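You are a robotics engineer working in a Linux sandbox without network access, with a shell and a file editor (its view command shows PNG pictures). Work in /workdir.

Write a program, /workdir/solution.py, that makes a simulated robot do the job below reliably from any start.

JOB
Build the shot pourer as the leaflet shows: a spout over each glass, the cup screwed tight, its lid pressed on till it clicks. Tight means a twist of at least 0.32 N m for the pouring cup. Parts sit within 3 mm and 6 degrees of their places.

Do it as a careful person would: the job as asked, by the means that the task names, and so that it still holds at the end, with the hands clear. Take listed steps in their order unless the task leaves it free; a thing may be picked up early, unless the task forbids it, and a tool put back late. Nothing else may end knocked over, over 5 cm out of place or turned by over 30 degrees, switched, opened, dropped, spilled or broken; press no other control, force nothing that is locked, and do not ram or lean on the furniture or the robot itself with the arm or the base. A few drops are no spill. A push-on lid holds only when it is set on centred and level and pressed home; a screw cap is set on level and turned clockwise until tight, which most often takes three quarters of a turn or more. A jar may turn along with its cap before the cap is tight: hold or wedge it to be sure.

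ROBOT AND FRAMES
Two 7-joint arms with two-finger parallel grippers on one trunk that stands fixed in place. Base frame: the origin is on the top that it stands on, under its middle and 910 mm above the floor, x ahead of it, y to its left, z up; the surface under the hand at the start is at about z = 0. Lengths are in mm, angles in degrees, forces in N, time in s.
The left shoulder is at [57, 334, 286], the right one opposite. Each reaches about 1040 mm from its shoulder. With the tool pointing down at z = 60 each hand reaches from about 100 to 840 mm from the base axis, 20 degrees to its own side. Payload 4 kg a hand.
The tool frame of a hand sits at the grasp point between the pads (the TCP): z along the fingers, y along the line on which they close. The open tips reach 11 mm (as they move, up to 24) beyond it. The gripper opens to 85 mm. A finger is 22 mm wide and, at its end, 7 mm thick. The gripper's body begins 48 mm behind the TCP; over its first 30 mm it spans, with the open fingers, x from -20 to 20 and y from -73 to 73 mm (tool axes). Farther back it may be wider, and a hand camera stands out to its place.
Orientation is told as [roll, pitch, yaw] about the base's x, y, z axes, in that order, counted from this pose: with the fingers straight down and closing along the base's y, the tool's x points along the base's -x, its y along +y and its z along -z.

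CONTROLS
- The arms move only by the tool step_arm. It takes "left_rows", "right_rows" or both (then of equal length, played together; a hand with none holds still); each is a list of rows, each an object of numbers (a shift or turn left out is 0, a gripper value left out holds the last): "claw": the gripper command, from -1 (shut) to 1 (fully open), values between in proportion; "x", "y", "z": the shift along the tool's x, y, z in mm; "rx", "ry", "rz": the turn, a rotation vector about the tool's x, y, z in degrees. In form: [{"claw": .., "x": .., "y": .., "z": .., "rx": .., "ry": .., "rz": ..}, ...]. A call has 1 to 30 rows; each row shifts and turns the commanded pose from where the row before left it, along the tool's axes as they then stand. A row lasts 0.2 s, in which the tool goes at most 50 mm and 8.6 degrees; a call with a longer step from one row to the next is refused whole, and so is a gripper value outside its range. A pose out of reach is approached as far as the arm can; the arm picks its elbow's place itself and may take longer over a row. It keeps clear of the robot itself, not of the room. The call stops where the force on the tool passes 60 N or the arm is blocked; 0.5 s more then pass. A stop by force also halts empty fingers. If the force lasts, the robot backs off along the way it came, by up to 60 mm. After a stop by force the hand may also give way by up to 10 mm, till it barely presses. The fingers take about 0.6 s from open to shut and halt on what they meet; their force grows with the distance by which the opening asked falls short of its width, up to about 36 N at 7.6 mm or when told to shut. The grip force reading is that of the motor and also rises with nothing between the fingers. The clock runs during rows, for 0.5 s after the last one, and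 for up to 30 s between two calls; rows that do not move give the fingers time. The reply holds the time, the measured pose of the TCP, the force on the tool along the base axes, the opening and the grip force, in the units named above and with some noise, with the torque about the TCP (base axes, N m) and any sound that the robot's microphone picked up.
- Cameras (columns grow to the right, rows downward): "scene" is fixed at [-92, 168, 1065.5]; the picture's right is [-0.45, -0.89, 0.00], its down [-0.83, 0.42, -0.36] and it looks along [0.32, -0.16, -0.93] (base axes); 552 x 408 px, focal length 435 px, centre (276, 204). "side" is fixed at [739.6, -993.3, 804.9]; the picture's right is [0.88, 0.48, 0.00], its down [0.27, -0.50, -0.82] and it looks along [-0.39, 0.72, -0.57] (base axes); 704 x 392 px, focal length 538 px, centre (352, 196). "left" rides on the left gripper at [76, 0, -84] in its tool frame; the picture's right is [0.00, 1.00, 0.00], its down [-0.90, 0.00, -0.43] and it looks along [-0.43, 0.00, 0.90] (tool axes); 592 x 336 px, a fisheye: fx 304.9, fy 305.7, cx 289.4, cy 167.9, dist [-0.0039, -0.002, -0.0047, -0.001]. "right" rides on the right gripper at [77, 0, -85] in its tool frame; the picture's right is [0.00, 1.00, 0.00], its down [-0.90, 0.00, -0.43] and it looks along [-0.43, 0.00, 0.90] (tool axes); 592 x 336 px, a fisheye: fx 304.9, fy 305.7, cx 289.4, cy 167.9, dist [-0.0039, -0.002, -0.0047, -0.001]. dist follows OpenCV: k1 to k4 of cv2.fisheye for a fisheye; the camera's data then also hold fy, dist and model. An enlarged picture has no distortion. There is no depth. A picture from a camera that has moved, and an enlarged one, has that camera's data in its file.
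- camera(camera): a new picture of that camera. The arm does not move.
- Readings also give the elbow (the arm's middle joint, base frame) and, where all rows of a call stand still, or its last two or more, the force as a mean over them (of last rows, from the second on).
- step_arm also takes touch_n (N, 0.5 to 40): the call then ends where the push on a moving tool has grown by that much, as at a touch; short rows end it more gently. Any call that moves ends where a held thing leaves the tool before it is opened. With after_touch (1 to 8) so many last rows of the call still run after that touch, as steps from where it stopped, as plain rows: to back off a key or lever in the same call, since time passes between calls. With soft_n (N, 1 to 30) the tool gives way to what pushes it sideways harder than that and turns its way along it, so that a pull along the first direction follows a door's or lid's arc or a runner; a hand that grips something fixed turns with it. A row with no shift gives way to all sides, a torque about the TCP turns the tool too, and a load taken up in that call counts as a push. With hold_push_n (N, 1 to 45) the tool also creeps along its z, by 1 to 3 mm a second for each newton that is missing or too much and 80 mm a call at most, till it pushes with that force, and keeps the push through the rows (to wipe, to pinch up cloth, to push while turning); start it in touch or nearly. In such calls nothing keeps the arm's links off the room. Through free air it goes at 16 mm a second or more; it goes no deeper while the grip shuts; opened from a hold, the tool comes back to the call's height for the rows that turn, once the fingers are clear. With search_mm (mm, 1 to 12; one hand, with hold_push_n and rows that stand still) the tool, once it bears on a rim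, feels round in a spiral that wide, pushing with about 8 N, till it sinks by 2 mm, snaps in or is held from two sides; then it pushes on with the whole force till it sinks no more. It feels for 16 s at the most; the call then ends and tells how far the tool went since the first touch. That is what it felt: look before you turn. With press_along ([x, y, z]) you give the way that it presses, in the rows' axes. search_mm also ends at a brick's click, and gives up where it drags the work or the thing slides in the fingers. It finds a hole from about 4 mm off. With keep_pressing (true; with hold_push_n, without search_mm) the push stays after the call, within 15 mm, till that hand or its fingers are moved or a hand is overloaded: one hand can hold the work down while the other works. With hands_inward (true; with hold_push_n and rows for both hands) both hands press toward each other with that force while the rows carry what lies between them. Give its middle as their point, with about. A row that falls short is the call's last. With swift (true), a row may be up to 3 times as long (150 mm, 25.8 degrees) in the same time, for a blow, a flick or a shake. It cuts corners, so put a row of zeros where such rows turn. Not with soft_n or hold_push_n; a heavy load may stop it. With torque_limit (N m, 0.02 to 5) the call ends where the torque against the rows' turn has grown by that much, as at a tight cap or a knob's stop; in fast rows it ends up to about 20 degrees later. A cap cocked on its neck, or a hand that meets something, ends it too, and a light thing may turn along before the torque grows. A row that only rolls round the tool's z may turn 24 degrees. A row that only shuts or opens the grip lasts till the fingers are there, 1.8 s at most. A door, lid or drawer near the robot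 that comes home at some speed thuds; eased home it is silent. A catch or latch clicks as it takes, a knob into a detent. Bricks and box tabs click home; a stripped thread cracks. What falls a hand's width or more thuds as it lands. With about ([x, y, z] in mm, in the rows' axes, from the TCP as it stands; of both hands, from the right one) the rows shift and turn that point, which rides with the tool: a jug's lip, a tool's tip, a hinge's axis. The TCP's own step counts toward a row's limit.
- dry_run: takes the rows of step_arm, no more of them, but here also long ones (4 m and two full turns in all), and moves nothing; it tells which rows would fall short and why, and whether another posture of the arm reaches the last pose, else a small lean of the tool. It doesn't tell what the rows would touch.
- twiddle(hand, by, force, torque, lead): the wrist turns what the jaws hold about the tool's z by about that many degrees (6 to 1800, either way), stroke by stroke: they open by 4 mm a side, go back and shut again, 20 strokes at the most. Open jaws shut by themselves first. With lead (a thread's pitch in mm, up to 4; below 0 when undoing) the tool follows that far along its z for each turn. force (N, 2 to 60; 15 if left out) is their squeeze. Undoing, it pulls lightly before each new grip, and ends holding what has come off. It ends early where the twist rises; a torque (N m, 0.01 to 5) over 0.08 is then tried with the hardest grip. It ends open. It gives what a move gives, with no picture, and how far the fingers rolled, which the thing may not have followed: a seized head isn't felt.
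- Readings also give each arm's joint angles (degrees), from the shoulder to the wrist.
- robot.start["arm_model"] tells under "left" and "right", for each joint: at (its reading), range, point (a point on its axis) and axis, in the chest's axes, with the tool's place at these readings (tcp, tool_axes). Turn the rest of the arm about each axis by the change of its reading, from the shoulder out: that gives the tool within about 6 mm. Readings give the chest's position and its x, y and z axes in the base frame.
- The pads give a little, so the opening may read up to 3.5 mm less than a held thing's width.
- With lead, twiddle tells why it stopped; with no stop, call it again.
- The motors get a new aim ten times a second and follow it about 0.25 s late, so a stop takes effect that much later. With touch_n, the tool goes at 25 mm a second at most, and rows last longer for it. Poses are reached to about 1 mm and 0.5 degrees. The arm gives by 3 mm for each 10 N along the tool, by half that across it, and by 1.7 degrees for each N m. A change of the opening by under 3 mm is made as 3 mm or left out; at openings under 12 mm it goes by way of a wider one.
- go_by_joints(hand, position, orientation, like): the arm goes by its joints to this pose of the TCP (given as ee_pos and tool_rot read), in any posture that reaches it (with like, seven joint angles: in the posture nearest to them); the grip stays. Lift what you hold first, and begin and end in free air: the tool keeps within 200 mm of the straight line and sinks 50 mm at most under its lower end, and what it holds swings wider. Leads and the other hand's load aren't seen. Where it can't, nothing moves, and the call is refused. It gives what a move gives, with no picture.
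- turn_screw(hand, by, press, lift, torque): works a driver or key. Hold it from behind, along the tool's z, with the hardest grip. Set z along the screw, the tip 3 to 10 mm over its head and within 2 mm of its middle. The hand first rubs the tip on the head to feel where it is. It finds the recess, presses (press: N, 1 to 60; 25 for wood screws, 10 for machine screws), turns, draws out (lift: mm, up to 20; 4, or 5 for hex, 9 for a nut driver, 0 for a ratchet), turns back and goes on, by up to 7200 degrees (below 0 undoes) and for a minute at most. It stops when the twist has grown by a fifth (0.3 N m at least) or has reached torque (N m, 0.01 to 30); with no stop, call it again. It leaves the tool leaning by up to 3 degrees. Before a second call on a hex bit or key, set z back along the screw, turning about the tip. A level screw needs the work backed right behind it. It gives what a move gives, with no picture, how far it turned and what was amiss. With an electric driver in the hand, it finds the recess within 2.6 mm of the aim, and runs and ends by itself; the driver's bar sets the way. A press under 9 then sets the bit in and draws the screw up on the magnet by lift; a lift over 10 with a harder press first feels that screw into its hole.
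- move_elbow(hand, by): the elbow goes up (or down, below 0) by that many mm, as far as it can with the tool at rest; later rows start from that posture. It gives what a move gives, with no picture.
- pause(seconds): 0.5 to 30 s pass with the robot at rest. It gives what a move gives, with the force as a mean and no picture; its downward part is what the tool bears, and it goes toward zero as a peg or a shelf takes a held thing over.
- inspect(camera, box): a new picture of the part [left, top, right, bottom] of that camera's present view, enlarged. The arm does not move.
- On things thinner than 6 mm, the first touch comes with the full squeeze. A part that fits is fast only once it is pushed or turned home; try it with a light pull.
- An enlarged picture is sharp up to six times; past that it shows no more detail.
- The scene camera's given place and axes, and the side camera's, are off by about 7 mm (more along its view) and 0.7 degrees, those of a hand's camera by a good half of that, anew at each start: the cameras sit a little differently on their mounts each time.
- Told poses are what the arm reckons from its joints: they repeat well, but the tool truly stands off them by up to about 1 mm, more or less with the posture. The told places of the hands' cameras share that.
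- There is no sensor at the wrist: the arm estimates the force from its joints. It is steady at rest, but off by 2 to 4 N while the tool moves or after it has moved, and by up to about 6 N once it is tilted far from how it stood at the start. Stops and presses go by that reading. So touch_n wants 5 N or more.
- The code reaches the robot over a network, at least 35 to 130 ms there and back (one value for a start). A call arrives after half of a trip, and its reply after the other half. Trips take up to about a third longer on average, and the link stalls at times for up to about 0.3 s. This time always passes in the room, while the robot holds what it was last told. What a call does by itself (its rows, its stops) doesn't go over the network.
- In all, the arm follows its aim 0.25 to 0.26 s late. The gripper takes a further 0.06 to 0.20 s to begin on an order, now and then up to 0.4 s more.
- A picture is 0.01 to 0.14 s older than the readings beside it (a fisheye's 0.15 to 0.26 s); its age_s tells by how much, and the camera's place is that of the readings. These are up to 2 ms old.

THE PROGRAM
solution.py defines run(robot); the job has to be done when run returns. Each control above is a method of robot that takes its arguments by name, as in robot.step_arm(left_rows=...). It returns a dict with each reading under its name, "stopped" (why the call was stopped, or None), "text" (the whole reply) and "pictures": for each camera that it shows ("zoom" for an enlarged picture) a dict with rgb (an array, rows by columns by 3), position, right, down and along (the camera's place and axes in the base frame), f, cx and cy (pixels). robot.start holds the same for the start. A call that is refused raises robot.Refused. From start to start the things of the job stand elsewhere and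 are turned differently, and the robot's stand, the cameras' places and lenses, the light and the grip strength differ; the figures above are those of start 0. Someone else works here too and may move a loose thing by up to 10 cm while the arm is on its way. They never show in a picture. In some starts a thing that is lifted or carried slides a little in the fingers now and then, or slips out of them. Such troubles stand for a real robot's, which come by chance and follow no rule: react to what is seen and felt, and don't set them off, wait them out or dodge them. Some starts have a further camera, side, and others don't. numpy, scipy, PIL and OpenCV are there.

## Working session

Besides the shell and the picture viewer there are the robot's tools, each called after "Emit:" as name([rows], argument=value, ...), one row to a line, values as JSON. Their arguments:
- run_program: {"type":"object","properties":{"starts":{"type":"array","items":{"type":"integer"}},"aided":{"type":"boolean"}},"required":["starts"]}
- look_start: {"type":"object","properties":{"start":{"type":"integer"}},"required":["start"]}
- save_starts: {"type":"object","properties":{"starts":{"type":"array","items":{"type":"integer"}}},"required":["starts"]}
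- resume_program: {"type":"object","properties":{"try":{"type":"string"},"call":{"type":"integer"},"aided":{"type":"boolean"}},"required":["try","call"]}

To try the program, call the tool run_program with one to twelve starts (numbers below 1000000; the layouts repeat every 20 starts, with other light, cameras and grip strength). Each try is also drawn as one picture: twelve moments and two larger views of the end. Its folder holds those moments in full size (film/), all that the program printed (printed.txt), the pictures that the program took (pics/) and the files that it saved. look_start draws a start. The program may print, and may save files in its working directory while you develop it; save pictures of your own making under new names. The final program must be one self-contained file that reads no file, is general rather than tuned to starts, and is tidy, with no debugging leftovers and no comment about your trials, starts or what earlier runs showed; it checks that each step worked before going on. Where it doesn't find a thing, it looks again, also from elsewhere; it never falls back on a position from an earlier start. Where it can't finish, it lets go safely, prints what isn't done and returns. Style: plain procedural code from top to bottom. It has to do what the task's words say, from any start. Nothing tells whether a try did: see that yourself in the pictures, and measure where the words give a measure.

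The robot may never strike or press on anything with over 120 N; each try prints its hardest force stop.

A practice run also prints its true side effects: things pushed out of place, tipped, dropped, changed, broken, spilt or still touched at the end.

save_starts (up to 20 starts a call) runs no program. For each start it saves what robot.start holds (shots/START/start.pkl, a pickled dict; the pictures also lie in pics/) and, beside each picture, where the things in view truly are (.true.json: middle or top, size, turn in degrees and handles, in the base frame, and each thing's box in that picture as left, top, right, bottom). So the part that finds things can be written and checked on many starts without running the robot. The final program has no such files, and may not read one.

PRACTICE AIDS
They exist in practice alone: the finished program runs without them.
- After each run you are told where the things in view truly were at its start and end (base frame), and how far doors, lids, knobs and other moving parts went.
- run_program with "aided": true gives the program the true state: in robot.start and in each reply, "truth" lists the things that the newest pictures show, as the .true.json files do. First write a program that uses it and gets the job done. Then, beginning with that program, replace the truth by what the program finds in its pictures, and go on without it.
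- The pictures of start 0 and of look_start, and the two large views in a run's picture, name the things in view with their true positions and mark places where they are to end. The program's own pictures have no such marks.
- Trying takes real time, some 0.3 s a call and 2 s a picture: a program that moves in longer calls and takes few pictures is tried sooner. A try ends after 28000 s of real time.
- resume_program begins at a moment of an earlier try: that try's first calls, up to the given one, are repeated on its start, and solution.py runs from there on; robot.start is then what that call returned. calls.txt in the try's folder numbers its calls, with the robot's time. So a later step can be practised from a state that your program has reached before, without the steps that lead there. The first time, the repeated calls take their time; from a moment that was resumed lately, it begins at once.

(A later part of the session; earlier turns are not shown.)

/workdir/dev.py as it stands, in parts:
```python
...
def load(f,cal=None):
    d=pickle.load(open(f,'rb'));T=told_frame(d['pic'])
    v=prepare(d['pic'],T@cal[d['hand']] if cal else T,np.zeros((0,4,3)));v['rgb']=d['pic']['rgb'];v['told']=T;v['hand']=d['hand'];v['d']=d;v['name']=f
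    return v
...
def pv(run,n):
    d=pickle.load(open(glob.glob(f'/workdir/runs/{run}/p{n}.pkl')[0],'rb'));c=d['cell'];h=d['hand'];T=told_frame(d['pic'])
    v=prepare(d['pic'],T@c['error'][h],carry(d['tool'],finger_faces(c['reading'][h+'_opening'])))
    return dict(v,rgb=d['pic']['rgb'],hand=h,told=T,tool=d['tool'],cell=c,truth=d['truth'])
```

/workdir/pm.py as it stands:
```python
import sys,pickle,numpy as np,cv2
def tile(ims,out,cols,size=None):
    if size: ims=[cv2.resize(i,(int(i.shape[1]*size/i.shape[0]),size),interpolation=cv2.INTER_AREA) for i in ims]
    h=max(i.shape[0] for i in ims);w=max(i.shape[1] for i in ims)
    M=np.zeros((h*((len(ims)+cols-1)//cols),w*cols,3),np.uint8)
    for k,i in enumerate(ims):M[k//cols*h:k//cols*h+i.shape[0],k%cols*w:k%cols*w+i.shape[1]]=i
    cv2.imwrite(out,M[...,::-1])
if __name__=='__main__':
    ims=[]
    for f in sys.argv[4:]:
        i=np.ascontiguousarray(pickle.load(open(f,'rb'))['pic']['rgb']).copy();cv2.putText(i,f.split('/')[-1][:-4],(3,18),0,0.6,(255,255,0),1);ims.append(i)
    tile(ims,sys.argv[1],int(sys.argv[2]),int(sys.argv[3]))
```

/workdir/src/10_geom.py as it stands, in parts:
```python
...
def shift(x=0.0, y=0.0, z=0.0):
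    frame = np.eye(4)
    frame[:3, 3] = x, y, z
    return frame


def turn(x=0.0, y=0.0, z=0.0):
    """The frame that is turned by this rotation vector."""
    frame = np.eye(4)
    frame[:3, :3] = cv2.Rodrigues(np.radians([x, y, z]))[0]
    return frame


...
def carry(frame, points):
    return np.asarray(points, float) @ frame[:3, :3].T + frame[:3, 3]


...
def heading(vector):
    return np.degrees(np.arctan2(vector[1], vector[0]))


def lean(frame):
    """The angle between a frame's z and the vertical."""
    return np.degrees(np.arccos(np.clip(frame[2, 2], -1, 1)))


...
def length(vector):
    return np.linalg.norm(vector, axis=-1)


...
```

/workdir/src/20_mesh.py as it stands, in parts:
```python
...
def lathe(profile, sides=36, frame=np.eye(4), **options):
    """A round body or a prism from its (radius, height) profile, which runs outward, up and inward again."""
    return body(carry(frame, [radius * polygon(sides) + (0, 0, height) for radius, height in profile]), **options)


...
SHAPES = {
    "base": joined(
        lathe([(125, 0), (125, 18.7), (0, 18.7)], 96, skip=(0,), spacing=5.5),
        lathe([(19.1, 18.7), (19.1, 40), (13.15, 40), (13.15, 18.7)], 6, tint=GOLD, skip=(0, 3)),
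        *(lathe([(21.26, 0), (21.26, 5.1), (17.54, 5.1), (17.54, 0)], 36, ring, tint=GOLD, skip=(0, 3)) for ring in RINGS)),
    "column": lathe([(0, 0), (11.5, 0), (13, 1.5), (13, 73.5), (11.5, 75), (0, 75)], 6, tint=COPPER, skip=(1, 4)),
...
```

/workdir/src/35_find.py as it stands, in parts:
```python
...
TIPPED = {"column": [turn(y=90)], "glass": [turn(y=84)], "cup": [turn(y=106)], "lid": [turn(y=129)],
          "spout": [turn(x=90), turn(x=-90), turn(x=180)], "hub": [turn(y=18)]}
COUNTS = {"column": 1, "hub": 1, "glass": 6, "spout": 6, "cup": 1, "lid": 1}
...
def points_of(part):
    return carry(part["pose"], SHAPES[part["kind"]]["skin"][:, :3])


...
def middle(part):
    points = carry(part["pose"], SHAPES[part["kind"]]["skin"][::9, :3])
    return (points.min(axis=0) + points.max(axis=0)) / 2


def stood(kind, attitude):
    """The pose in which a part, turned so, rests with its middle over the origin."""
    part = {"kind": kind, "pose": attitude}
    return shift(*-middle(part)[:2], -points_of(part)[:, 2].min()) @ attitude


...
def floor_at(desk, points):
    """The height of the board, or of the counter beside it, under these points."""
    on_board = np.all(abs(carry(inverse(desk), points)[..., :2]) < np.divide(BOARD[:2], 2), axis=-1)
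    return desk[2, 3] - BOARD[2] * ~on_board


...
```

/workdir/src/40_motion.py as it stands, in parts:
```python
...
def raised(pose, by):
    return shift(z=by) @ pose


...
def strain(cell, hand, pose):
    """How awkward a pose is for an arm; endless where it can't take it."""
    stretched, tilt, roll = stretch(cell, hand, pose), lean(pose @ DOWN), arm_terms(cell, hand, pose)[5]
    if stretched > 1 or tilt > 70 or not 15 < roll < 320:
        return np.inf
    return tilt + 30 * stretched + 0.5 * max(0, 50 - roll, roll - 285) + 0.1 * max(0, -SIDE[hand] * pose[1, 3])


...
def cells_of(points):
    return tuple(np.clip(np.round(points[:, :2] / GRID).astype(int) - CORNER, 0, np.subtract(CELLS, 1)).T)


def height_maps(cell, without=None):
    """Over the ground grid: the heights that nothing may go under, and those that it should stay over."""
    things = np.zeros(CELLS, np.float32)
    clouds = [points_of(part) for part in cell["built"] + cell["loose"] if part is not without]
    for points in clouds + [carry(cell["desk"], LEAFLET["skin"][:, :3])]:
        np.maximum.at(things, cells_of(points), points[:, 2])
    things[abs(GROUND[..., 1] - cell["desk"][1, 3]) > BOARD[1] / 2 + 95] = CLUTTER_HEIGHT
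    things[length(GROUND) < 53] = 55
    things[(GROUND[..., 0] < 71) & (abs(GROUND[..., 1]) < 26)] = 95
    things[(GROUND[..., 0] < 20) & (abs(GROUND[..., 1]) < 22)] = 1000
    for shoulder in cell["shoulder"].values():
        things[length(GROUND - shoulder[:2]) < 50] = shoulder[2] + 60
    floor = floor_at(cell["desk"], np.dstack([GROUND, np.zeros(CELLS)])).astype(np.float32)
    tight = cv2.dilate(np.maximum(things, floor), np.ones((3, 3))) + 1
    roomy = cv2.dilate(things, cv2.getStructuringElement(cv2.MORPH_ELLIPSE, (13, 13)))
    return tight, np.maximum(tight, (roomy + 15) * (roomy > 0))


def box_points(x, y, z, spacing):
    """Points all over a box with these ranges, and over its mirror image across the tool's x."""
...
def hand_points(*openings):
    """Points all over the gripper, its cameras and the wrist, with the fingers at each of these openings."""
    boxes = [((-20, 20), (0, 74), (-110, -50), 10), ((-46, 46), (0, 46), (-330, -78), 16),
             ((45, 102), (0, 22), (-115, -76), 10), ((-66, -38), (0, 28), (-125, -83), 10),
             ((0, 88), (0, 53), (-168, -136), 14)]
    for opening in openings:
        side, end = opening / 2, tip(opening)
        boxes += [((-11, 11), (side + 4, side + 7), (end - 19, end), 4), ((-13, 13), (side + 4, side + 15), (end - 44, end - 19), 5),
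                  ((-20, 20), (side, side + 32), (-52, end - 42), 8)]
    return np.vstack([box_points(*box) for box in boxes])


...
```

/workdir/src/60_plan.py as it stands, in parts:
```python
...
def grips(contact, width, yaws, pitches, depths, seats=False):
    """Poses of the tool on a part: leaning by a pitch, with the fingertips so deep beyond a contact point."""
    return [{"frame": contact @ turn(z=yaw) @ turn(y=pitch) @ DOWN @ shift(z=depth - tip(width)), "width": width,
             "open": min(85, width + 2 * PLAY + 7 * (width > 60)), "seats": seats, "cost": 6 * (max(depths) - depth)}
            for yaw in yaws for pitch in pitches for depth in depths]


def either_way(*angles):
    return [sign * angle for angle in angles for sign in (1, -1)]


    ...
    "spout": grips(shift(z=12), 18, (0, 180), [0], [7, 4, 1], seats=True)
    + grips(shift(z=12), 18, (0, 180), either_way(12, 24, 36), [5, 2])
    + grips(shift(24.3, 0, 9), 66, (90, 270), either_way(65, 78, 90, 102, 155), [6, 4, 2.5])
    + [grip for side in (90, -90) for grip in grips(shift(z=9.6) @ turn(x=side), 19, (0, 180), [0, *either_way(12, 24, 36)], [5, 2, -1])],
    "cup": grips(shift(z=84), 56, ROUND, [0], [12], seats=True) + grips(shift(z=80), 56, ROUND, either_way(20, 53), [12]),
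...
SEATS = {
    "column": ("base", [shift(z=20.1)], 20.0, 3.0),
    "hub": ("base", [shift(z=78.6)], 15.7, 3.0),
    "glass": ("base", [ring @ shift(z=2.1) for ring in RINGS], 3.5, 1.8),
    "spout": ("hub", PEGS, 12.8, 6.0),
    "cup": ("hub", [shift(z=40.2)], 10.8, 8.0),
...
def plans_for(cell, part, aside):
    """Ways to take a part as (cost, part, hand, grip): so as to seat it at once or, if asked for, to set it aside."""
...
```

```bash
cd /workdir && cat src/70_work.py
```

```text
# ---------------------------------------------------------------- picking and putting down

def close_in(cell, plan):
    """Looks closely at a plan's part from two places, ending just short of it; gives the plan as it then stands."""
    views = []
    for _ in range(7):
        if plan is None:
            return None
        part, hand, grip = plan
        pose, place = part["pose"] @ grip["frame"], middle(part)
        cell["trying"] = (hand, pose)
        if len(views) > 1 and views[-1]["hand"] == hand and np.less(gap(cell["aim"][hand], pose @ shift(z=-50)), (20, 12)).all():
            return plan
        if views:
            travel(cell, hand, pose @ shift(z=-50), pose @ shift(z=-65))
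            views.append(look(cell, hand, np.vstack([points_of(part), around(place, 35)])))
            others = [other for other in cell["built"] + cell["loose"] if other is not part]
            alone, both = best_of([part], views[-1:], others, 1), best_of([part], views[-2:], others, 2)
            trace(' close',alone.get('dbg'),both.get('dbg'),error(cell,alone),error(cell,both))
            if min(alone["score"], both["score"]) > max(MATCH, 0.75 * max(alone["score"], both["score"])):
                part.update(both)
            else:
                views = []
        else:
            travel(cell, hand, *(pose @ shift(x=x, z=-back) for x, back in ((-70, 140), (0, 140), (0, 90))))
            views = [look(cell, hand, around(place, 150))]
            look_over(cell, views[0])
            near = [other for other in cell["loose"] if other["kind"] == part["kind"] and length(middle(other) - place) < 130]
            if not near:
                raise RuntimeError("it is no longer where it was")
            part = min(near, key=lambda other: length(middle(other) - place))
            trace(' high',part.get('dbg'),error(cell,part))
        plan = best_plan(cell, [part])
    raise RuntimeError("it looks different each time")


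def pick(cell, part, hand, grip):
    """Grips a loose part and lifts it."""
    pose = part["pose"] @ grip["frame"]
    way = line(cell["aim"][hand], pose @ shift(z=-35)) + line(pose @ shift(z=-35), pose, 10)
    if not in_reach(cell, hand, way):
        raise RuntimeError("it is out of reach")
    set_fingers(cell, hand, grip["open"])
    go(cell, hand, way, rest=0, touch_n=10)
    width = set_fingers(cell, hand, 0)
    trace(' grip',width,np.round(gap(tool(cell,hand),pose),1))
    if abs(width + 1 - grip["width"]) > 5:
        set_fingers(cell, hand, grip["open"])
        raise RuntimeError("the fingers did not close on it")
    cell["loose"] = [other for other in cell["loose"] if other is not part]
    cell["held"] = {"kind": part["kind"], "hand": hand, "grip": grip, "pose": inverse(grip["frame"])}
    cell["trying"] = None
    go(cell, hand, line(cell["aim"][hand], raised(cell["aim"][hand], 50), 15))
    look_at_held(cell)


def look_at_held(cell, strict=True):
    """Measures how the held part lies in the fingers; it may have slid or swung in them."""
    held = cell["held"]
    hand, pivot = held["hand"], shift(z=tip(held["grip"]["width"]) - 10)
    view = look(cell, hand, carry(tool(cell, hand), points_of(held)))
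    pivot, last = view["tool"] @ pivot, view["tool"] @ held["pose"]
    fits = []
    for swings, slides in (((0, -3, 3, -8, 8), (0, 4, 9)), ([0], (-12, -6, 13, 17, 21, 25)), (either_way(18, 30, 45, 60, 75), (0, 8, 15))):
        for swing in swings:
            for slide in slides:
                start = raised(pivot @ turn(y=swing) @ inverse(pivot) @ last, -slide)
                pose, score = fit(SHAPES[held["kind"]], start, [view], (2, 0.7, 2, 1.5, 4, 4), 3.0, pivot=pivot)
                fits.append((score + 0.015 * (swing == slide == 0), pose))
        score, pose = max(fits, key=lambda result: result[0])
        if score > 0.68:
            break
    change = inverse(pivot) @ pose @ inverse(last) @ pivot
    trace(' held',round(score,2),change[:3,3].round(1),turn_of(change).round(1),error(cell,dict(held,pose=pose)))
    if score > 0.35:
        held["pose"] = inverse(view["tool"]) @ pose
    elif strict:
        raise RuntimeError("what the hand holds can't be made out")


def in_hand(cell):
    """The held part, with its pose in the room."""
    return dict(cell["held"], pose=tool(cell, cell["held"]["hand"]) @ cell["held"]["pose"])


def held_grip(cell):
    """The grip as it is now."""
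    return dict(cell["held"]["grip"], frame=inverse(cell["held"]["pose"]))


def let_go(cell):
    held = cell["held"]
    set_fingers(cell, held["hand"], held["grip"]["open"])
    cell["held"] = None
    aim = cell["aim"][held["hand"]]
    go(cell, held["hand"], line(aim, aim @ shift(z=-50), 20))


def set_aside(cell):
    """Puts the held part down on a free spot of the board, upright if that can be done."""
    held, maps = cell["held"], height_maps(cell)
    kind, hand, grip = held["kind"], held["hand"], held_grip(cell)
    spots = free_spots(cell, hand, maps)
    options = [pose for _, pose in rest_options(cell, hand, kind, grip, maps, spots)[:10]]
    options += [shift(*spot) @ turn(z=yaw) @ stood(kind, in_hand(cell)["pose"]) for yaw in (0, 60, -60) for spot in spots]
    rest = options[travel(cell, hand, *(raised(pose @ grip["frame"], 35) for pose in options))]
    look_at_held(cell, strict=False)
    goal = rest @ inverse(held["pose"])
    follow(cell, hand, line(cell["aim"][hand], raised(goal, 12), 15) + line(raised(goal, 12), raised(goal, -8), 3), touch_n=7)
    trace(' aside',rest[:3,3].round(),int(lean(rest)),'tool',int(lean(goal@DOWN)),(tool(cell,hand)[2,3]-goal[2,3]).round(1),bool(cell['reading']['stopped']))
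    if lean(rest) < 45:
        rest = shift(*rest[:2, 3], cell["desk"][2, 3]) @ turn(z=heading(rest[:3, 0]))
    let_go(cell)
    cell["loose"].append({"kind": kind, "pose": rest, "score": 1})


# ---------------------------------------------------------------- seating

TWIST, THREAD, HUB_PLAY, HARDEST_PUSH = 0.5, 2.0, 6.0, 50.0


def carrier_pose(cell, hand, part):
    """Looks at what carries a part, which may stand in the way; gives the carrier's pose."""
    carrier = built(cell, SEATS[part["kind"]][0])[0]
    view = look(cell, hand, points_of(carrier))
    screens = faces_of([other for other in cell["built"] if other is not carrier] + [part])
    tilt = 0.1 if carrier["kind"] == "base" else 1.0
    fits = []
    for changes in ([turn(z=yaw) for yaw in (0, -5, 5)], [side @ shift(6) @ inverse(side) for side in SIX]):
        for change in changes:
            pose, score = fit(SHAPES[carrier["kind"]], carrier["pose"] @ change, [view], (2, 2, 1, tilt, tilt, 2), 3.0, screens)
            fits.append((score + 0.03 * (not fits), pose))
        score, pose = max(fits, key=lambda result: result[0])
        if score > 0.6:
            break
    trace(' carrier',round(score,2),(pose[:3,3]-carrier['pose'][:3,3]).round(1),turn_of(pose@inverse(carrier['pose'])).round(1),round(lean(pose),1))
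    if score < 0.3:
        raise RuntimeError(f"the {carrier['kind']} isn't where it was")
    move_built(cell, carrier, pose)
    return pose


def misfit(pose, home):
    """How far a part is from its seat: sideways and upward in mm, and in degrees of tilt."""
    off = inverse(home) @ pose
    return length(off[:2, 3]), off[2, 3], lean(off)


def line_up(cell, hand, goal):
    """Comes down on a pose till the hand stands on it closely; always from above, as friction then acts alike."""
    go(cell, hand, line(cell["aim"][hand], raised(goal, 12), 20), rest=0)
    for _ in range(5):
        aim = goal @ inverse(tool(cell, hand)) @ cell["aim"][hand]
        go(cell, hand, line(cell["aim"][hand], raised(aim, 6), 20) + [raised(aim, 3), aim], rest=0)
        miss = (in_hand(cell)["pose"] - goal @ cell["held"]["pose"])[:3, 3]
        if length(miss[:2]) < 0.35 and abs(miss[2]) < 1.3:
            break
    trace('  line',_,miss.round(2))


def hook_on(cell, hand, home, attempt):
    """Gets a spout's hole over its peg: tilted, it is slid against the peg corner to corner, and then set upright."""
    frame, dip = inverse(cell["held"]["pose"]), (3.4, 3.4, 2.7, 4.1, 3.0, 3.8)[attempt]
    ways = []
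    for side in sorted((1, -1), key=lambda side: strain(cell, hand, over_peg(home, side) @ frame)):
        way = line(cell["aim"][hand], over_peg(home, side, 9, -5) @ frame)
        way += [over_peg(home, side, *stop) @ frame for stop in ((9, -1), (9, dip), (6, dip), (3.5, dip))]
        if in_reach(cell, hand, way):
            ways.append((side, way))
    if not ways:
        raise RuntimeError("the arm can't tilt it over its peg")
    side, way = ways[attempt % len(ways)]
    go(cell, hand, way, rest=0)
    cell["aim"][hand] = tool(cell, hand)
    stops = [(apart, dip) for apart in (2, 0.8, -0.5, -1.8, -1.8)]
    stops += [(np.interp(tilt, (0, 5, 21), (0.2, -1, -1.8)), dip + 1 - tilt / 21, tilt) for tilt in range(21, -1, -3)]
    go(cell, hand, [over_peg(home, side, *stop) @ frame for stop in stops], rest=0)
    trace('  hook',side,dip,len(ways),cell['reading'][hand+'_contact_force'])


def lower(cell, hand, goal, force):
    """Lowers the held part to a little under its goal, or till it meets this force; gives how far it stays over."""
    aim = cell["aim"][hand]
    follow(cell, hand, line(aim, at_height(aim, goal[2, 3] - 0.3 * force), 3), touch_n=force)
    state(cell,hand,goal,f'lower{force}')
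    return tool(cell, hand)[2, 3] - goal[2, 3]


def insert(cell, place):
    """Brings the held part into a seat on its carrier; if it sticks, lifts it, looks again and feels for the seat."""
    held = cell["held"]
    kind, hand = held["kind"], held["hand"]
    depth, allowed = SEATS[kind][2:]
    for attempt in range(6):
        look_at_held(cell)
        home = carrier_pose(cell, hand, in_hand(cell)) @ place
        goal = home @ inverse(held["pose"])
        if kind == "spout":
            hook_on(cell, hand, home, attempt)
        else:
            line_up(cell, hand, raised(goal, depth + 3.5))
        short = lower(cell, hand, goal, 6)
        if kind in ("column", "hub") and 2 < short < depth - 2:
            short = lower(cell, hand, goal, 16)
        if kind != "spout" and short > allowed and attempt % 2:
            follow(cell, hand, [cell["aim"][hand]], hold_push_n=8, search_mm=2.5)
            state(cell,hand,goal,'search')
            follow(cell, hand, [raised(cell["aim"][hand], 3.5)], rest=2)
        look_at_held(cell)
        aside, above, tilt = misfit(in_hand(cell)["pose"], home)
        trace(' in',kind,attempt,np.round((aside,above,tilt),1),hand)
        if aside < (2.5 if kind == "glass" else 6) and above < allowed and tilt < 9:
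            return
        go(cell, hand, line(cell["aim"][hand], raised(goal, depth + 22), 10))
    raise RuntimeError("it won't go into its seat")


def screw_tight(cell, hand):
    """Turns the cup till the twist is there twice running, then turns the hub back to the middle of its play."""
    rolled, stops = 0.0, 0
    for _ in range(8):
        reply = note(cell, cell["robot"].twiddle(hand=hand, by=60 if stops else 600, force=30, torque=TWIST, lead=THREAD))
        cell["aim"][hand] = tool(cell, hand)
        state(cell,hand,in_hand(cell)['pose'],'twiddle')
        rolled += reply["fingers rolled"]
        stops = stops + 1 if "torque" in (reply["stopped"] or "") else 0
        if stops == 2 or rolled > 2400:
            break
    if stops < 2 or rolled < 450:
        note(cell, cell["robot"].twiddle(hand=hand, by=-min(rolled + 180, 1800), force=30, lead=-THREAD))
        set_fingers(cell, hand, 0)
        raise RuntimeError("the thread doesn't take")
    set_fingers(cell, hand, 0)
    go(cell, hand, [cell["aim"][hand] @ turn(z=-HUB_PLAY * share) for share in (0.5, 1)], rest=0)


def press_home(cell, hand):
    """Presses the lid down, a little harder each time, till it clicks; eases off again."""
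    start = cell["reading"][hand + "_contact_force"][2]
    for _ in range(20):
        force = cell["reading"][hand + "_contact_force"][2] - start
        if "snap" in cell["heard"] or "click" in cell["heard"] or force > HARDEST_PUSH:
            break
        note(cell, cell["robot"].step_arm(**{hand + "_rows": [{"z": 1.5}, {}]}))
        state(cell,hand,built(cell,'cup')[0]['pose']@shift(z=88)@inverse(cell['held']['pose']),'press')
    note(cell, cell["robot"].step_arm(**{hand + "_rows": [{"z": -0.3 * max(force - 2, 0)}, {}]}))
    cell["aim"][hand] = tool(cell, hand)
    return "snap" in cell["heard"] or "click" in cell["heard"]


def seat(cell, options):
    """Sets the held part on one of these seats, makes it fast, and checks how it sits once it is let go."""
    held = cell["held"]
    kind, hand = held["kind"], held["hand"]
    carrier, back = built(cell, SEATS[kind][0])[0], {"hub": 55, "cup": 60, "lid": 30, "column": 10}.get(kind, 0)
    hovers = [raised(carrier["pose"] @ pose @ inverse(held["pose"]), SEATS[kind][2] + 22) @ shift(-back) for pose in options]
    place = options[travel(cell, hand, *hovers)]
    cell["heard"] = ""
    insert(cell, place)
    if kind == "cup":
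        screw_tight(cell, hand)
    if kind == "lid" and not press_home(cell, hand):
        print("The lid was pressed as hard as is safe, but no click was heard.")
    let_go(cell)
    home = carrier_pose(cell, hand, {"kind": kind, "pose": carrier["pose"] @ place}) @ place
    view = look(cell, hand, carry(home, SHAPES[kind]["skin"][:, :3]))
    starts = [home] + [raised(home @ side, 3) @ turn(y=10) @ inverse(side) for side in SIX]
    fits = [fit(SHAPES[kind], start, [view], (2, 2, 2, 3, 3, 3), 3.0, faces_of(cell["built"])) for start in starts]
    pose, score = max(fits, key=lambda result: result[1] + 0.05 * (result is fits[0]))
    aside, above, tilt = misfit(pose, home)
    trace(' SEATED',kind,round(score,2),np.round((aside,above,tilt),1),error(cell,dict(kind=kind,pose=pose)))
    seated = score > 0.4 and aside < 3 and above < 3 and tilt < (9 if kind == "spout" else 5)
    if not seated and kind in ("cup", "lid"):
        print(f"The {kind} is fast, but looks {aside:.0f} mm aside, {above:.0f} mm high and {tilt:.0f} degrees askew.")
    cell["built" if seated or kind in ("cup", "lid") else "loose"].append({"kind": kind, "pose": pose, "score": score})
```

```bash
cd /workdir; echo ------; cat t5.py; echo ------; cat sm.py; echo -----; cat dev.py; ls; ls runs | tail -30
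```

```text
------
from dev import *
for run,n in (('019_start30',202),('019_start34',138),('019_start36',33)):
    c=pv(run,n)['cell'];print(run,c['desk'][:3,3],due(c),len(c['failed']))
    for p in c['loose']:
        if p['kind']!=due(c):continue
        maps=height_maps(c,without=p)
        print(' ',p['kind'],p['pose'][:3,3].round(),round(lean(p['pose'])),round(heading(p['pose'][:3,0])),round(p['score'],2))
        R=[]
        for hand in SIDE:
            for g in GRIPS[p['kind']]:
                pose=p['pose']@g['frame']
                if not(pose[2,2]<-0.4 and abs(pose[2,1])<0.45) or strain(c,hand,pose)==np.inf:continue
                worst=(0,)
                for back in (0,25,50):
                    H=hand_points(g['width'],g['open']);P=carry(pose@shift(z=-back),H);d=maps[0][cells_of(P)]-P[:,2];k=d.argmax()
                    if d[k]>worst[0]:worst=(round(float(d[k]),1),back,H[k].round(),P[k].round(),int((d>0).sum()))
                R.append((worst[0],hand,round(lean(pose@DOWN)),g['seats'],worst))
        for r in sorted(R,key=lambda r:r[0])[:4]:print('    ',*r[1:])
------
import sys,glob,re
for d in sorted(glob.glob(f'runs/{sys.argv[1]}_start*'),key=lambda d:int(d.split('start')[1])):
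    L=open(d+'/trace.txt').read().split('\n');out=[]
    for l in L:
        w=l.split()
        if len(w)<3:continue
        if w[2]=='MISHAP':out.append(f"\n   !{w[1]} "+' '.join(w[3:]).replace('hand did not get where it was sent','stop').replace('; the commanded pose is now the measured one','')[:130]+'\n   ')
        elif w[2]=='in' and w[4]!='0':out.append(f"{w[3][:2]}#{w[4]}")
        elif w[2]=='SEATED':
            v=[float(x) for x in re.findall(r'-?[\d.]+',l.split('[')[1].split(']')[0])]
            bad=float(w[4])<0.55 or v[0]>2 or abs(v[1])>2 or v[2]>(6.5 if w[3]=='spout' else 3)
            out.append(w[3][:2].upper()+(f"({w[1]} {w[4]} {v})" if bad else ''))
        elif w[2]=='aside':out.append('aside'+w[1])
        elif w[2]=='untwist':out.append('U')
        elif w[2]=='HEARD':out.append('<'+' '.join(w[3:])[:20]+'>')
    print(d[5:],L[-2].split()[0]+'s',' '.join(out))
-----
import pickle,glob,sys,json,time
for f in sorted(glob.glob('/workdir/src/[0-9]*.py')): exec(compile(open(f).read(),f,'exec'))
from pm import tile
np.set_printoptions(precision=2,suppress=True,linewidth=160)
def load(f,cal=None):
    d=pickle.load(open(f,'rb'));T=told_frame(d['pic'])
    v=prepare(d['pic'],T@cal[d['hand']] if cal else T,np.zeros((0,4,3)));v['rgb']=d['pic']['rgb'];v['told']=T;v['hand']=d['hand'];v['d']=d;v['name']=f
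    return v
def draw(v,items,up=1,col=(0,255,255)):
    im=cv2.resize(np.ascontiguousarray(v['rgb']),None,fx=up,fy=up,interpolation=cv2.INTER_CUBIC)
    for sh,T in items:
        e=visible_edges(v,sh,T)
        for p in project(v,carry(T,e[:,:3])):
            cv2.circle(im,tuple(np.round(((p+.5)*up-.5)*16).astype(int)),14,col,-1,cv2.LINE_AA,4)
    return im
def geofit(build,g,views,posef,q,camf=None,reach=(3,2,1.5,1,.7,.5,.5,.4,.4,.4),prior=30):
    """fit dims g (dict) and extra params q; build(g)->shape; posef(q,i)->pose; camf(q,i)->frame"""
    names=list(g);x=np.array([g[n] for n in names]+list(q),float);k=len(names);x0=x.copy()
    for w in reach:
        mk=lambda x:build(dict(zip(names,x[:k])))
        sh=mk(x);from scipy.spatial import cKDTree;tree=cKDTree(sh['edges'][:,:6])
        shs=[mk(x+0.001*np.eye(len(x))[j]) if j<k else sh for j in range(len(x))]
        J=[];O=[];W=[]
        for i,v in enumerate(views):
            if camf:v['frame']=camf(x[k:],i)
            T=posef(x[k:],i);e=visible_edges(v,sh,T);idx=tree.query(e[:,:6])[1]
            sc=v['f']/length(T[:3,3]-v['frame'][:3,3])
            px,n,o,s=find_edges(v,e,T,max(1.2,w*sc));Jv=[]
            for j in range(len(x)):
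                xx=x+0.001*np.eye(len(x))[j];vv=dict(v)
                if camf:vv['frame']=camf(xx[k:],i)
                E=shs[j]['edges'] if len(shs[j]['edges'])==len(sh['edges']) else sh['edges']
                Jv.append(np.sum((project(vv,carry(posef(xx[k:],i),E[idx,:3]))-px)*n,1)/0.001/sc)
            J.append(np.array(Jv).T);O.append(o/sc);W.append(s)
        J=np.vstack(J);O=np.concatenate(O);W=np.concatenate(W);st=np.zeros(len(x))
        for it in range(4):
            ww=W/(1+((O-J@st)/(0.7*w))**2)**2
            pr=np.r_[np.full(k,5.),np.broadcast_to(prior,len(x)-k)];A=J.T*ww@J+np.diag(1/pr**2)
            st=np.linalg.solve(A,J.T@(ww*O)-(x-np.r_[x0[:k],np.where(pr[k:]<1,0,x0[k:])])/pr**2)
        x+=st
    print({n:round(a,2) for n,a in zip(names,x.tolist())},x[k:k+15] if names else '','rms',np.sqrt(np.sum(ww*(O-J@st)**2)/ww.sum()).round(3))
    if camf:
        for i,v in enumerate(views):v['frame']=camf(x[k:],i)
    return dict(zip(names,x[:k])),x[k:]

def multi(build,g,V,T0,free=(30,30,30,.001,.001,30),reach=(3,2,1.5,1.5,1,1,.7,.5,.5,.4,.4),pre=True):
    n=len(V)
    posef=lambda q,i:shift(*q[6+3*i:9+3*i])@T0@nudge(q[:6])
    pr=np.r_[free,np.full(3*n,.6)]
    q=np.zeros(6+3*n)
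    if pre:_,q=geofit(lambda _:build(g),{},V,posef,q,reach=(4,3,3,2,2),prior=pr)
    g,q=geofit(build,g,V,posef,q,reach=reach,prior=pr)
    print('pose',(T0@nudge(q[:6]))[:3,3],turn_of(T0@nudge(q[:6])))
    return g,[draw(v,[(build(g),posef(q,i))]) for i,v in enumerate(V)]

KIND={'marble base':'base','walnut column':'column','brass hub':'hub','shot glass':'glass','copper spout':'spout','pouring cup':'cup'}
def survey_views(s,run='007'):
    d=pickle.load(open(f'/workdir/runs/{run}_start{s}/survey.pkl','rb'));V=[]
    for w in d['views']:
        v=prepare(w['pic'],told_frame(w['pic']),carry(w['tool'],finger_faces(85)));v['rgb']=w['pic']['rgb'];v['hand']=w['hand'];v['told']=v['frame'];V.append(v)
    return V,d['truth']
def mid(kind,T):
    p=SHAPES[kind]['skin'][:,:3];return carry(T,(p.min(0)+p.max(0))/2)

def pv(run,n):
    d=pickle.load(open(glob.glob(f'/workdir/runs/{run}/p{n}.pkl')[0],'rb'));c=d['cell'];h=d['hand'];T=told_frame(d['pic'])
    v=prepare(d['pic'],T@c['error'][h],carry(d['tool'],finger_faces(c['reading'][h+'_opening'])))
    return dict(v,rgb=d['pic']['rgb'],hand=h,told=T,tool=d['tool'],cell=c,truth=d['truth'])
__pycache__
build.sh
c1.py
c2.py
c3.py
c4.py
c5.py
c6.py
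c7.py
c8.py
c9.py
cal0.pkl
cal_s.pkl
callno.sh
dev.py
g1.py
g2.py
g3.py
g4.py
g5.py
mont.py
old_mesh.py
pics
pm.py
r9.sh
runs
shots
sm.py
solution.py
src
src_v1
start0
sv.py
t1.py
t2.py
t3.py
t4.py
t5.py
t6.py
t7.py
t8.py
t9.py
v
x1.py
x2.py
x3.py
x4.py
x5.py
x6.py
xhead.py
xlib.py
010_start2
010_start5
011_start0
011_start2
011_start5
012_start5
013_start0
014_start0
015_start0
016_start5
017_start20
017_start21
017_start22
017_start23
017_start24
017_start25
017_start26
017_start27
017_start28
017_start29
018_start16
018_start28
019_start28
019_start30
019_start31
019_start32
019_start33
019_start34
019_start35
019_start36
```

```bash
cd /workdir && time python t5.py; ls shots/10/ shots/10/pics; python sm.py 019 | cut -c1-260 | awk '!seen[$0]++' | head -60
```

```text
019_start30 [441.12 -80.84   8.88] spout 2
  spout [ 152. -297.   -0.] 10 30 0.86
     left 14 False (2.9, 0, array([11., 16., 24.]), array([ 167., -307.,    7.]), 10)
     left 26 False (5.0, 0, array([11., 16., 24.]), array([ 166., -308.,    5.]), 14)
     left 14 False (5.9, 0, array([11., 16., 24.]), array([ 166., -307.,    4.]), 18)
     left 26 False (7.6, 0, array([11., 16., 24.]), array([ 165., -308.,    2.]), 22)
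  spout [ 490. -110.    8.] 2 88 0.81
     left 25 False (25.7, 0, array([-20., -74., -50.]), array([564., -65.,  80.]), 29)
     left 25 False (25.7, 0, array([ 20.,  74., -50.]), array([564., -65.,  80.]), 29)
     right 25 False (25.7, 0, array([-20., -74., -50.]), array([564., -65.,  80.]), 29)
     right 25 False (25.7, 0, array([ 20.,  74., -50.]), array([564., -65.,  80.]), 29)
019_start34 [443.23 -79.62   9.39] spout 0
  spout [ 164. -350.   14.] 10 128 0.69
     left 66 False (32.2, 0, array([ -46.,   15., -283.]), array([ 356., -131.,   97.]), 75)
     left 66 False (33.3, 50, array([ -46.,   31., -236.]), array([ 350., -116.,   96.]), 31)
     left 66 False (33.7, 0, array([ -46.,   31., -283.]), array([ 349., -117.,   95.]), 68)
     left 66 False (74.9, 25, array([  88.,  -53., -157.]), array([ 286., -155.,   12.]), 174)
019_start36 [442.06  68.66   9.26] hub 0
  hub [356. 525.   5.] 18 102 0.83
     left 4 False (78.6, 25, array([ -66.,   28., -100.]), array([328., 612., 172.]), 11)
     left 4 False (120.9, 0, array([-66., -28., -83.]), array([374., 612., 130.]), 11)
     left 7 False (121.9, 0, array([-66.,  28., -83.]), array([340., 614., 129.]), 13)
     left 8 False (122.2, 0, array([-66., -28., -83.]), array([363., 616., 129.]), 17)
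shots/10/:
pics
start.pkl

shots/10/pics:
000_left.json
000_left.png
000_left.true.json
000_right.json
000_right.png
000_right.true.json
000_scene.json
000_scene.png
000_scene.true.json
000_side.json
000_side.png
000_side.true.json
019_start28 1042s U CO hu#1 HU GL GL GL GL gl#1 GL asidep82 GL SP SP SP SP SP SP cu#1 cu#2 cu#3 cu#4 cu#5 
   !p159 cup it won't go into its seat
    asidep161 CU <snap> LI
019_start30 1240s CO hu#1 HU 
   !p39 glass the left stop (stopped in row 5 (left hand): the force on the tool changed by as much as was asked; the commanded pose now l
    U U GL GL GL GL GL GL SP <thud> 
   !p106 spout the right stop (stopped in row 10 (right hand): the held thing left the tool)
    asidep118 sp#1 sp#2 sp#3 SP asidep139 SP asidep151 SP 
   !p159 spout no hand can get hold of it
    
   !p167 spout no hand can get hold of it
   !p175 spout no hand can get hold of it
   !p185 spout no hand can get hold of it
   !p193 spout no hand can get hold of it
    U U 
   !p201 spout no hand can get hold of it
   !p211 spout no hand can get hold of it
    U 
   !p219 spout no hand can get hold of it
   !p227 spout no hand can get hold of it
   !p235 spout no hand can get hold of it
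   !p243 spout no hand can get hold of it
   !p251 spout no hand can get hold of it
   !p259 spout no hand can get hold of it
   !p267 spout no hand can get hold of it
    U
019_start31 925s U CO HU GL GL(p48 0.84 [0.8, 2.4, 1.5]) GL GL GL(p72 0.82 [0.5, 2.5, 1.9]) asidep76 GL SP SP 
   !p100 spout the right hand has no way to its work
    SP asidep120 SP asidep132 SP asidep144 SP CU <snap> LI
019_start32 912s U CO HU GL(p40 0.75 [0.6, 2.1, 1.3]) GL GL GL gl#1 GL GL SP SP U SP SP asidep119 SP asidep131 SP cu#1 CU <snap> LI
019_start33 1179s U CO 
   !p26 hub no hand can get hold of it
   !p36 hub no hand can get hold of it
   !p46 hub no hand can get hold of it
   !p56 hub no hand can get hold of it
   !p66 hub no hand can get hold of it
    asidep78 HU GL GL GL GL GL asidep130 GL SP SP 
   !p155 spout the left hand has no way to its work
    SP SP asidep183 SP asidep195 SP U U U CU U U U <snap> LI U
019_start34 1088s CO HU GL GL GL GL GL asidep76 GL SP SP SP SP asidep121 SP 
   !p129 spout no hand can get hold of it
   !p137 spout no hand can get hold of it
   !p145 spout no hand can get hold of it
   !p153 spout no hand can get hold of it
   !p161 spout no hand can get hold of it
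   !p169 spout no hand can get hold of it
   !p177 spout no hand can get hold of it
   !p209 spout no hand can get hold of it
   !p217 spout no hand can get hold of it
   !p225 spout no hand can get hold of it
   !p233 spout no hand can get hold of it
   !p241 spout no hand can get hold of it
   !p249 spout no hand can get hold of it
019_start35 2670s U CO HU GL 
   !p42 glass the fingers did not close on it
    GL GL GL GL asidep86 GL SP SP SP asidep124 sp#1 sp#2 sp#3 sp#4 sp#5 
   !p145 spout it won't go into its seat
    asidep147 SP SP asidep175 asidep179 asidep183 asidep187 asidep191 asidep195 asidep199 asidep203 asidep207 asidep211 asidep215 U asidep219 asidep223 asidep227 asidep231 asidep235 U asidep239 U asidep243 asidep247 asidep251 asidep255 asidep259 asidep263 U as
019_start36 677s U CO 
   !p24 hub no hand can get hold of it
real	0m1.115s
user	0m1.058s
sys	0m0.151s
```

```bash
cd /workdir && python - <<'E'
from dev import *
ims=[]
for run,n in (('019_start30',202),('019_start34',138),('019_start36',33)):
    print(run)
    import os
    print(os.listdir('runs/'+run)[:5], [f for f in os.listdir('runs/'+run) if not f.endswith('.pkl')])
import PIL.Image as I
ims=[np.array(I.open(f'shots/{s}/pics/000_scene.png').convert('RGB')) for s in (10,14,16,15)]
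I.fromarray(np.vstack([np.hstack(ims[:2]),np.hstack(ims[2:])])).save('v/a.png')
E
```

```text
019_start30
['p202.pkl', 'p223.pkl', 'p152.pkl', 'p177.pkl', 'p228.pkl'] ['film', 'calls.txt', 'solution.py', 'texts.txt', 'trace.txt', 'printed.txt', 'pics', 'film.png']
019_start34
['p202.pkl', 'p223.pkl', 'p152.pkl', 'p177.pkl', 'p228.pkl'] ['film', 'calls.txt', 'solution.py', 'texts.txt', 'trace.txt', 'printed.txt', 'pics', 'film.png']
019_start36
['p114.pkl', 'p89.pkl', 'p101.pkl', 'p71.pkl', 'p63.pkl'] ['film', 'calls.txt', 'solution.py', 'texts.txt', 'trace.txt', 'printed.txt', 'pics', 'film.png']
```

View /workdir/v/a.png

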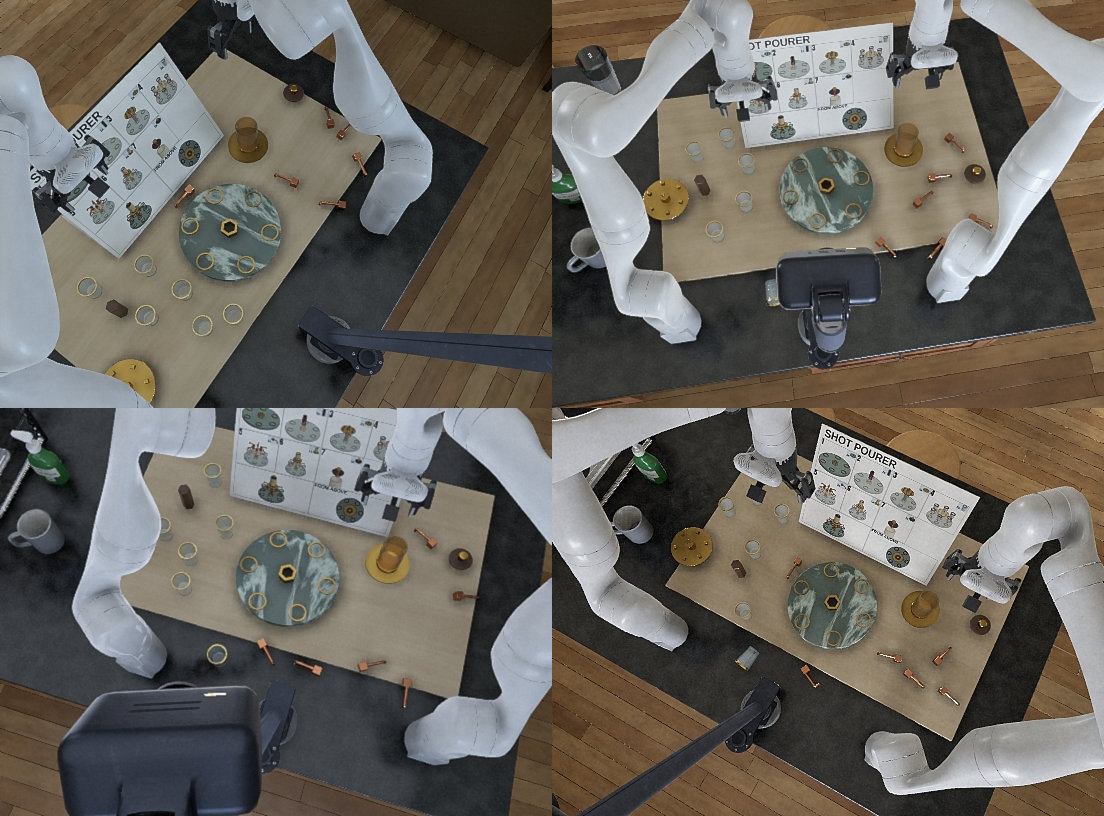

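```bash
cd /workdir && cat > f1.py <<'E'
from dev import *
import sys,collections
def trace(*a):pass
import dev; dev.trace=trace
c0=pv('019_start34',138)['cell']
def make_cell(dy,kind,rng):
    c=dict(c0,desk=shift(442,dy,9),loose=[],failed=[],held=None)
    base=shift(340+rng.uniform(-8,8),dy+rng.uniform(-15,15),9)@turn(z=rng.uniform(0,60))
    c['built']=[dict(kind='base',pose=base,score=1)]
    for k in COUNTS:
        if k==kind:break
        car=[p for p in c['built'] if p['kind']==SEATS[k][0]][0]['pose']
        c['built']+=[dict(kind=k,pose=car@s,score=1) for s in SEATS[k][1]]
    return c
def settle(c,kind,pose):
    P=SHAPES[kind]['skin'][::3,:3];com={'spout':(8,0,11)}.get(kind,(P.min(0)+P.max(0))/2)
    m=carry(pose,com);best=None
    def h(T):
        Q=carry(T,P);return (floor_at(c['desk'],Q)-Q[:,2]).max()
    if np.ptp(floor_at(c['desk'],carry(pose,P)))==0:return raised(pose,h(pose))
    cur=np.zeros(2);f=lambda a:shift(*m)@turn(a[0],a[1])@shift(*-m)@pose
    for it in range(30):
        nb=[cur+d for d in ((0,0),(1,0),(-1,0),(0,1),(0,-1),(1,1),(1,-1),(-1,1),(-1,-1))]
        v=[h(f(a)) for a in nb];k=int(np.argmin(v))
        if k==0 or v[k]>v[0]-1e-3:break
        cur=nb[k]
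    T=f(cur);return raised(T,h(T))
def cases(kind,att,n,seed=0):
    rng=np.random.default_rng(seed);out=[]
    while len(out)<n:
        dy=rng.uniform(-85,85);c=make_cell(dy,kind,rng)
        T=shift(rng.uniform(120,520),dy+rng.uniform(-465,465),9)@turn(z=rng.uniform(0,360))@stood(kind,att)
        T=settle(c,kind,T);p=dict(kind=kind,pose=T,score=1);Q=points_of(p)
        m=height_maps(c)[0]
        if (cv2.dilate(m,np.ones((5,5)))[cells_of(Q)]>11).any():continue
        if min(length(Q[:,:2]-s[:2]).min() for s in c['shoulder'].values())<65:continue
        c['loose']=[p];out.append((c,p))
    return out
if __name__=='__main__':
    kind=sys.argv[1];att=([np.eye(4)]+TIPPED[kind])[int(sys.argv[2])];n=int(sys.argv[3])
    cnt=collections.Counter();bad=[];t=time.time()
    for c,p in cases(kind,att,n):
        pl=plans_for(c,p,False);r='seat'
        if not pl or min(x[0] for x in pl)>=300:
            pl=plans_for(c,p,True);r='aside' if pl else 'none'
            if pl and min(x[0] for x in pl)>560:r='lying'
        cnt[r]+=1
        if r=='none':bad.append((*middle(p)[:2].round().astype(int).tolist(),int(c['desk'][1,3]),int(heading(p['pose'][:3,0])),int(lean(p['pose']))))
    print(kind,sys.argv[2],dict(cnt),round(time.time()-t),'s',sorted(bad))
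E
(python f1.py spout 0 150 & python f1.py spout 1 100; wait; python f1.py glass 0 80 & python f1.py glass 1 80; wait) 2>&1
python - <<'E'
import pickle
s=pickle.load(open('/workdir/shots/10/start.pkl','rb'))
print(s['arm_model']['left']['range'])
E
grep -h "left the tool" runs/0*/trace.txt | cut -c1-120 | head -20
```

```text
spout 0 {'seat': 121, 'none': 11, 'aside': 18} 29 s [(128, -280, 35, 105, 0), (144, 464, 5, 152, 9), (150, -52, -51, -92, 0), (159, 464, 13, -153, 17), (169, -404, -4, 25, 8), (178, -455, 0, 156, 0), (214, 465, 26, 29, 0), (273, 401, -63, -6, 0), (478, 133, 12, 128, 0), (491, -53, 2, -81, 0), (498, -202, -27, -87, 0)]
spout 1 {'lying': 66, 'none': 4, 'aside': 30} 185 s [(159, 462, 13, -151, 118), (168, -402, -4, 25, 89), (178, -455, 0, 155, 85), (273, 401, -63, -6, 90)]
glass 0 {'seat': 66, 'aside': 14} 69 s []
glass 1 {'aside': 63, 'lying': 14, 'none': 3} 127 s [(154, 459, 13, 82, 92), (168, -375, 21, 160, 85), (224, -462, -2, 45, 98)]
[[-175.0, 175.0], [-126.0, 126.0], [-175.0, 175.0], [2.0, 145.0], [-175.0, 175.0], [-117.0, 117.0], [-175.0, 175.0]]
684 p156 MISHAP spout the left hand did not get where it was sent (stopped in row 4 (left hand): the held thing left the
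277 p59 MISHAP glass the left hand did not get where it was sent (stopped in row 6 (left hand): the held thing left the 
1082 p254 MISHAP spout the right hand did not get where it was sent (stopped in row 5 (right hand): the held thing left 
1223 p290 MISHAP spout the right hand did not get where it was sent (stopped in row 6 (right hand): the held thing left 
1072 p255 MISHAP glass the left hand did not get where it was sent (stopped in row 5 (left hand): the held thing left th
142 p26 MISHAP hub the left hand did not get where it was sent (stopped in row 5 (left hand): the held thing left the to
777 p166 MISHAP spout the left hand did not get where it was sent (stopped in row 8 (left hand): the held thing left the
109 p18 MISHAP column the left hand did not get where it was sent (stopped in row 6 (left hand): the held thing left the
1007 p230 MISHAP spout the right hand did not get where it was sent (stopped in row 5 (right hand): the held thing left 
1296 p298 MISHAP spout the right hand did not get where it was sent (stopped in row 5 (right hand): the held thing left 
550 p106 MISHAP spout the right hand did not get where it was sent (stopped in row 10 (right hand): the held thing left 
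```

```bash
cd /workdir && python - <<'E'
import glob,json
# where does the clutter truly start, relative to the board?
import pickle
for s in (0,3,6,10,13,16,17):
    names={}
    for f in glob.glob(f'shots/{s}/pics/*.true.json'):
        for t in (lambda d:d if isinstance(d,list) else d.get('things',d))(json.load(open(f))):
            names[t['name']]=t
    b=names['marble base']['centre']
    print(s,[round(x) for x in b],[(n,[round(t['centre'][0]),round(t['centre'][1]-b[1]),round(t['centre'][2])],[round(x) for x in t['size']]) for n,t in names.items() if n not in('marble base','walnut column','shot glass','copper spout','pouring cup')])
E
```

```text
0 [339, 20, 29] [('brass hub', [304, 375, 35], [120, 120, 51])]
3 [340, -30, 29] [('brass hub', [304, 375, 35], [120, 120, 51])]
6 [339, 20, 29] [('brass hub', [334, 469, 30], [120, 120, 51])]
10 [340, -80, 29] [('brass hub', [304, 415, 35], [120, 120, 51])]
13 [339, 70, 29] [('brass hub', [371, 471, 30], [120, 120, 51])]
16 [339, 70, 29] [('brass hub', [354, 464, 31], [120, 120, 51])]
17 [339, 20, 29] [('brass hub', [370, 469, 30], [120, 120, 51])]
```

```bash
cd /workdir && python - <<'E'
import re
def sub(f,a,b):
    s=open(f).read();assert s.count(a)==1,(f,a,s.count(a));open(f,'w').write(s.replace(a,b))
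f='src/40_motion.py'
sub(f,'not 15 < roll < 320','not 0 < roll < 332')
sub(f,'BOARD[1] / 2 + 95]','BOARD[1] / 2 + 115]')
sub(f,'''    boxes = [((-20, 20), (0, 74), (-110, -50), 10), ((-46, 46), (0, 46), (-330, -78), 16),
             ((45, 102), (0, 22), (-115, -76), 10), ((-66, -38), (0, 28), (-125, -83), 10),
             ((0, 88), (0, 53), (-168, -136), 14)]''','''    wrist = lathe([(46, -330), (46, -78)], 16, spacing=16)["skin"][:, :3]
    boxes = [((-20, 20), (0, 74), (-110, -50), 10), ((45, 102), (0, 22), (-115, -76), 10),
             ((-66, -38), (0, 28), (-125, -83), 10), ((0, 88), (0, 53), (-168, -136), 14)]''')
sub(f,'np.vstack([box_points(*box) for box in boxes])','np.vstack([wrist] + [box_points(*box) for box in boxes])')
f='src/60_plan.py'
sub(f,'''    + grips(shift(z=12), 18, (0, 180), either_way(12, 24, 36), [5, 2])
    + grips(shift(24.3, 0, 9), 66, (90, 270), either_way(65, 78, 90, 102, 155), [6, 4, 2.5])
    + [grip for side in (90, -90) for grip in grips(shift(z=9.6) @ turn(x=side), 19, (0, 180), [0, *either_way(12, 24, 36)], [5, 2, -1])],''',
'''    + grips(shift(z=12), 18, (0, 180), either_way(12, 24, 36, 48), [5, 2, -1, -3])
    + grips(shift(24.3, 0, 9), 66, (90, 270), [0, *either_way(15, 30, 65, 78, 90, 102, 115, 155)], [6, 4, 2.5])
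    + [grip for side in (90, -90)
       for grip in grips(shift(z=9.6) @ turn(x=side), 19, (0, 180), [0, *either_way(12, 24, 36, 48)], [5, 2, -1, -3])],''')
E
(python f1.py spout 0 300 & python f1.py spout 1 80; wait) 2>&1
```

```text
spout 0 {'seat': 233, 'aside': 64, 'none': 3} 111 s [(136, 437, -10, -163, 10), (155, -365, -61, -89, 0), (159, 464, 13, -153, 17)]
spout 1 {'lying': 60, 'none': 4, 'aside': 16} 199 s [(159, 462, 13, -151, 118), (168, -402, -4, 25, 89), (178, -455, 0, 155, 85), (273, 401, -63, -6, 90)]
```

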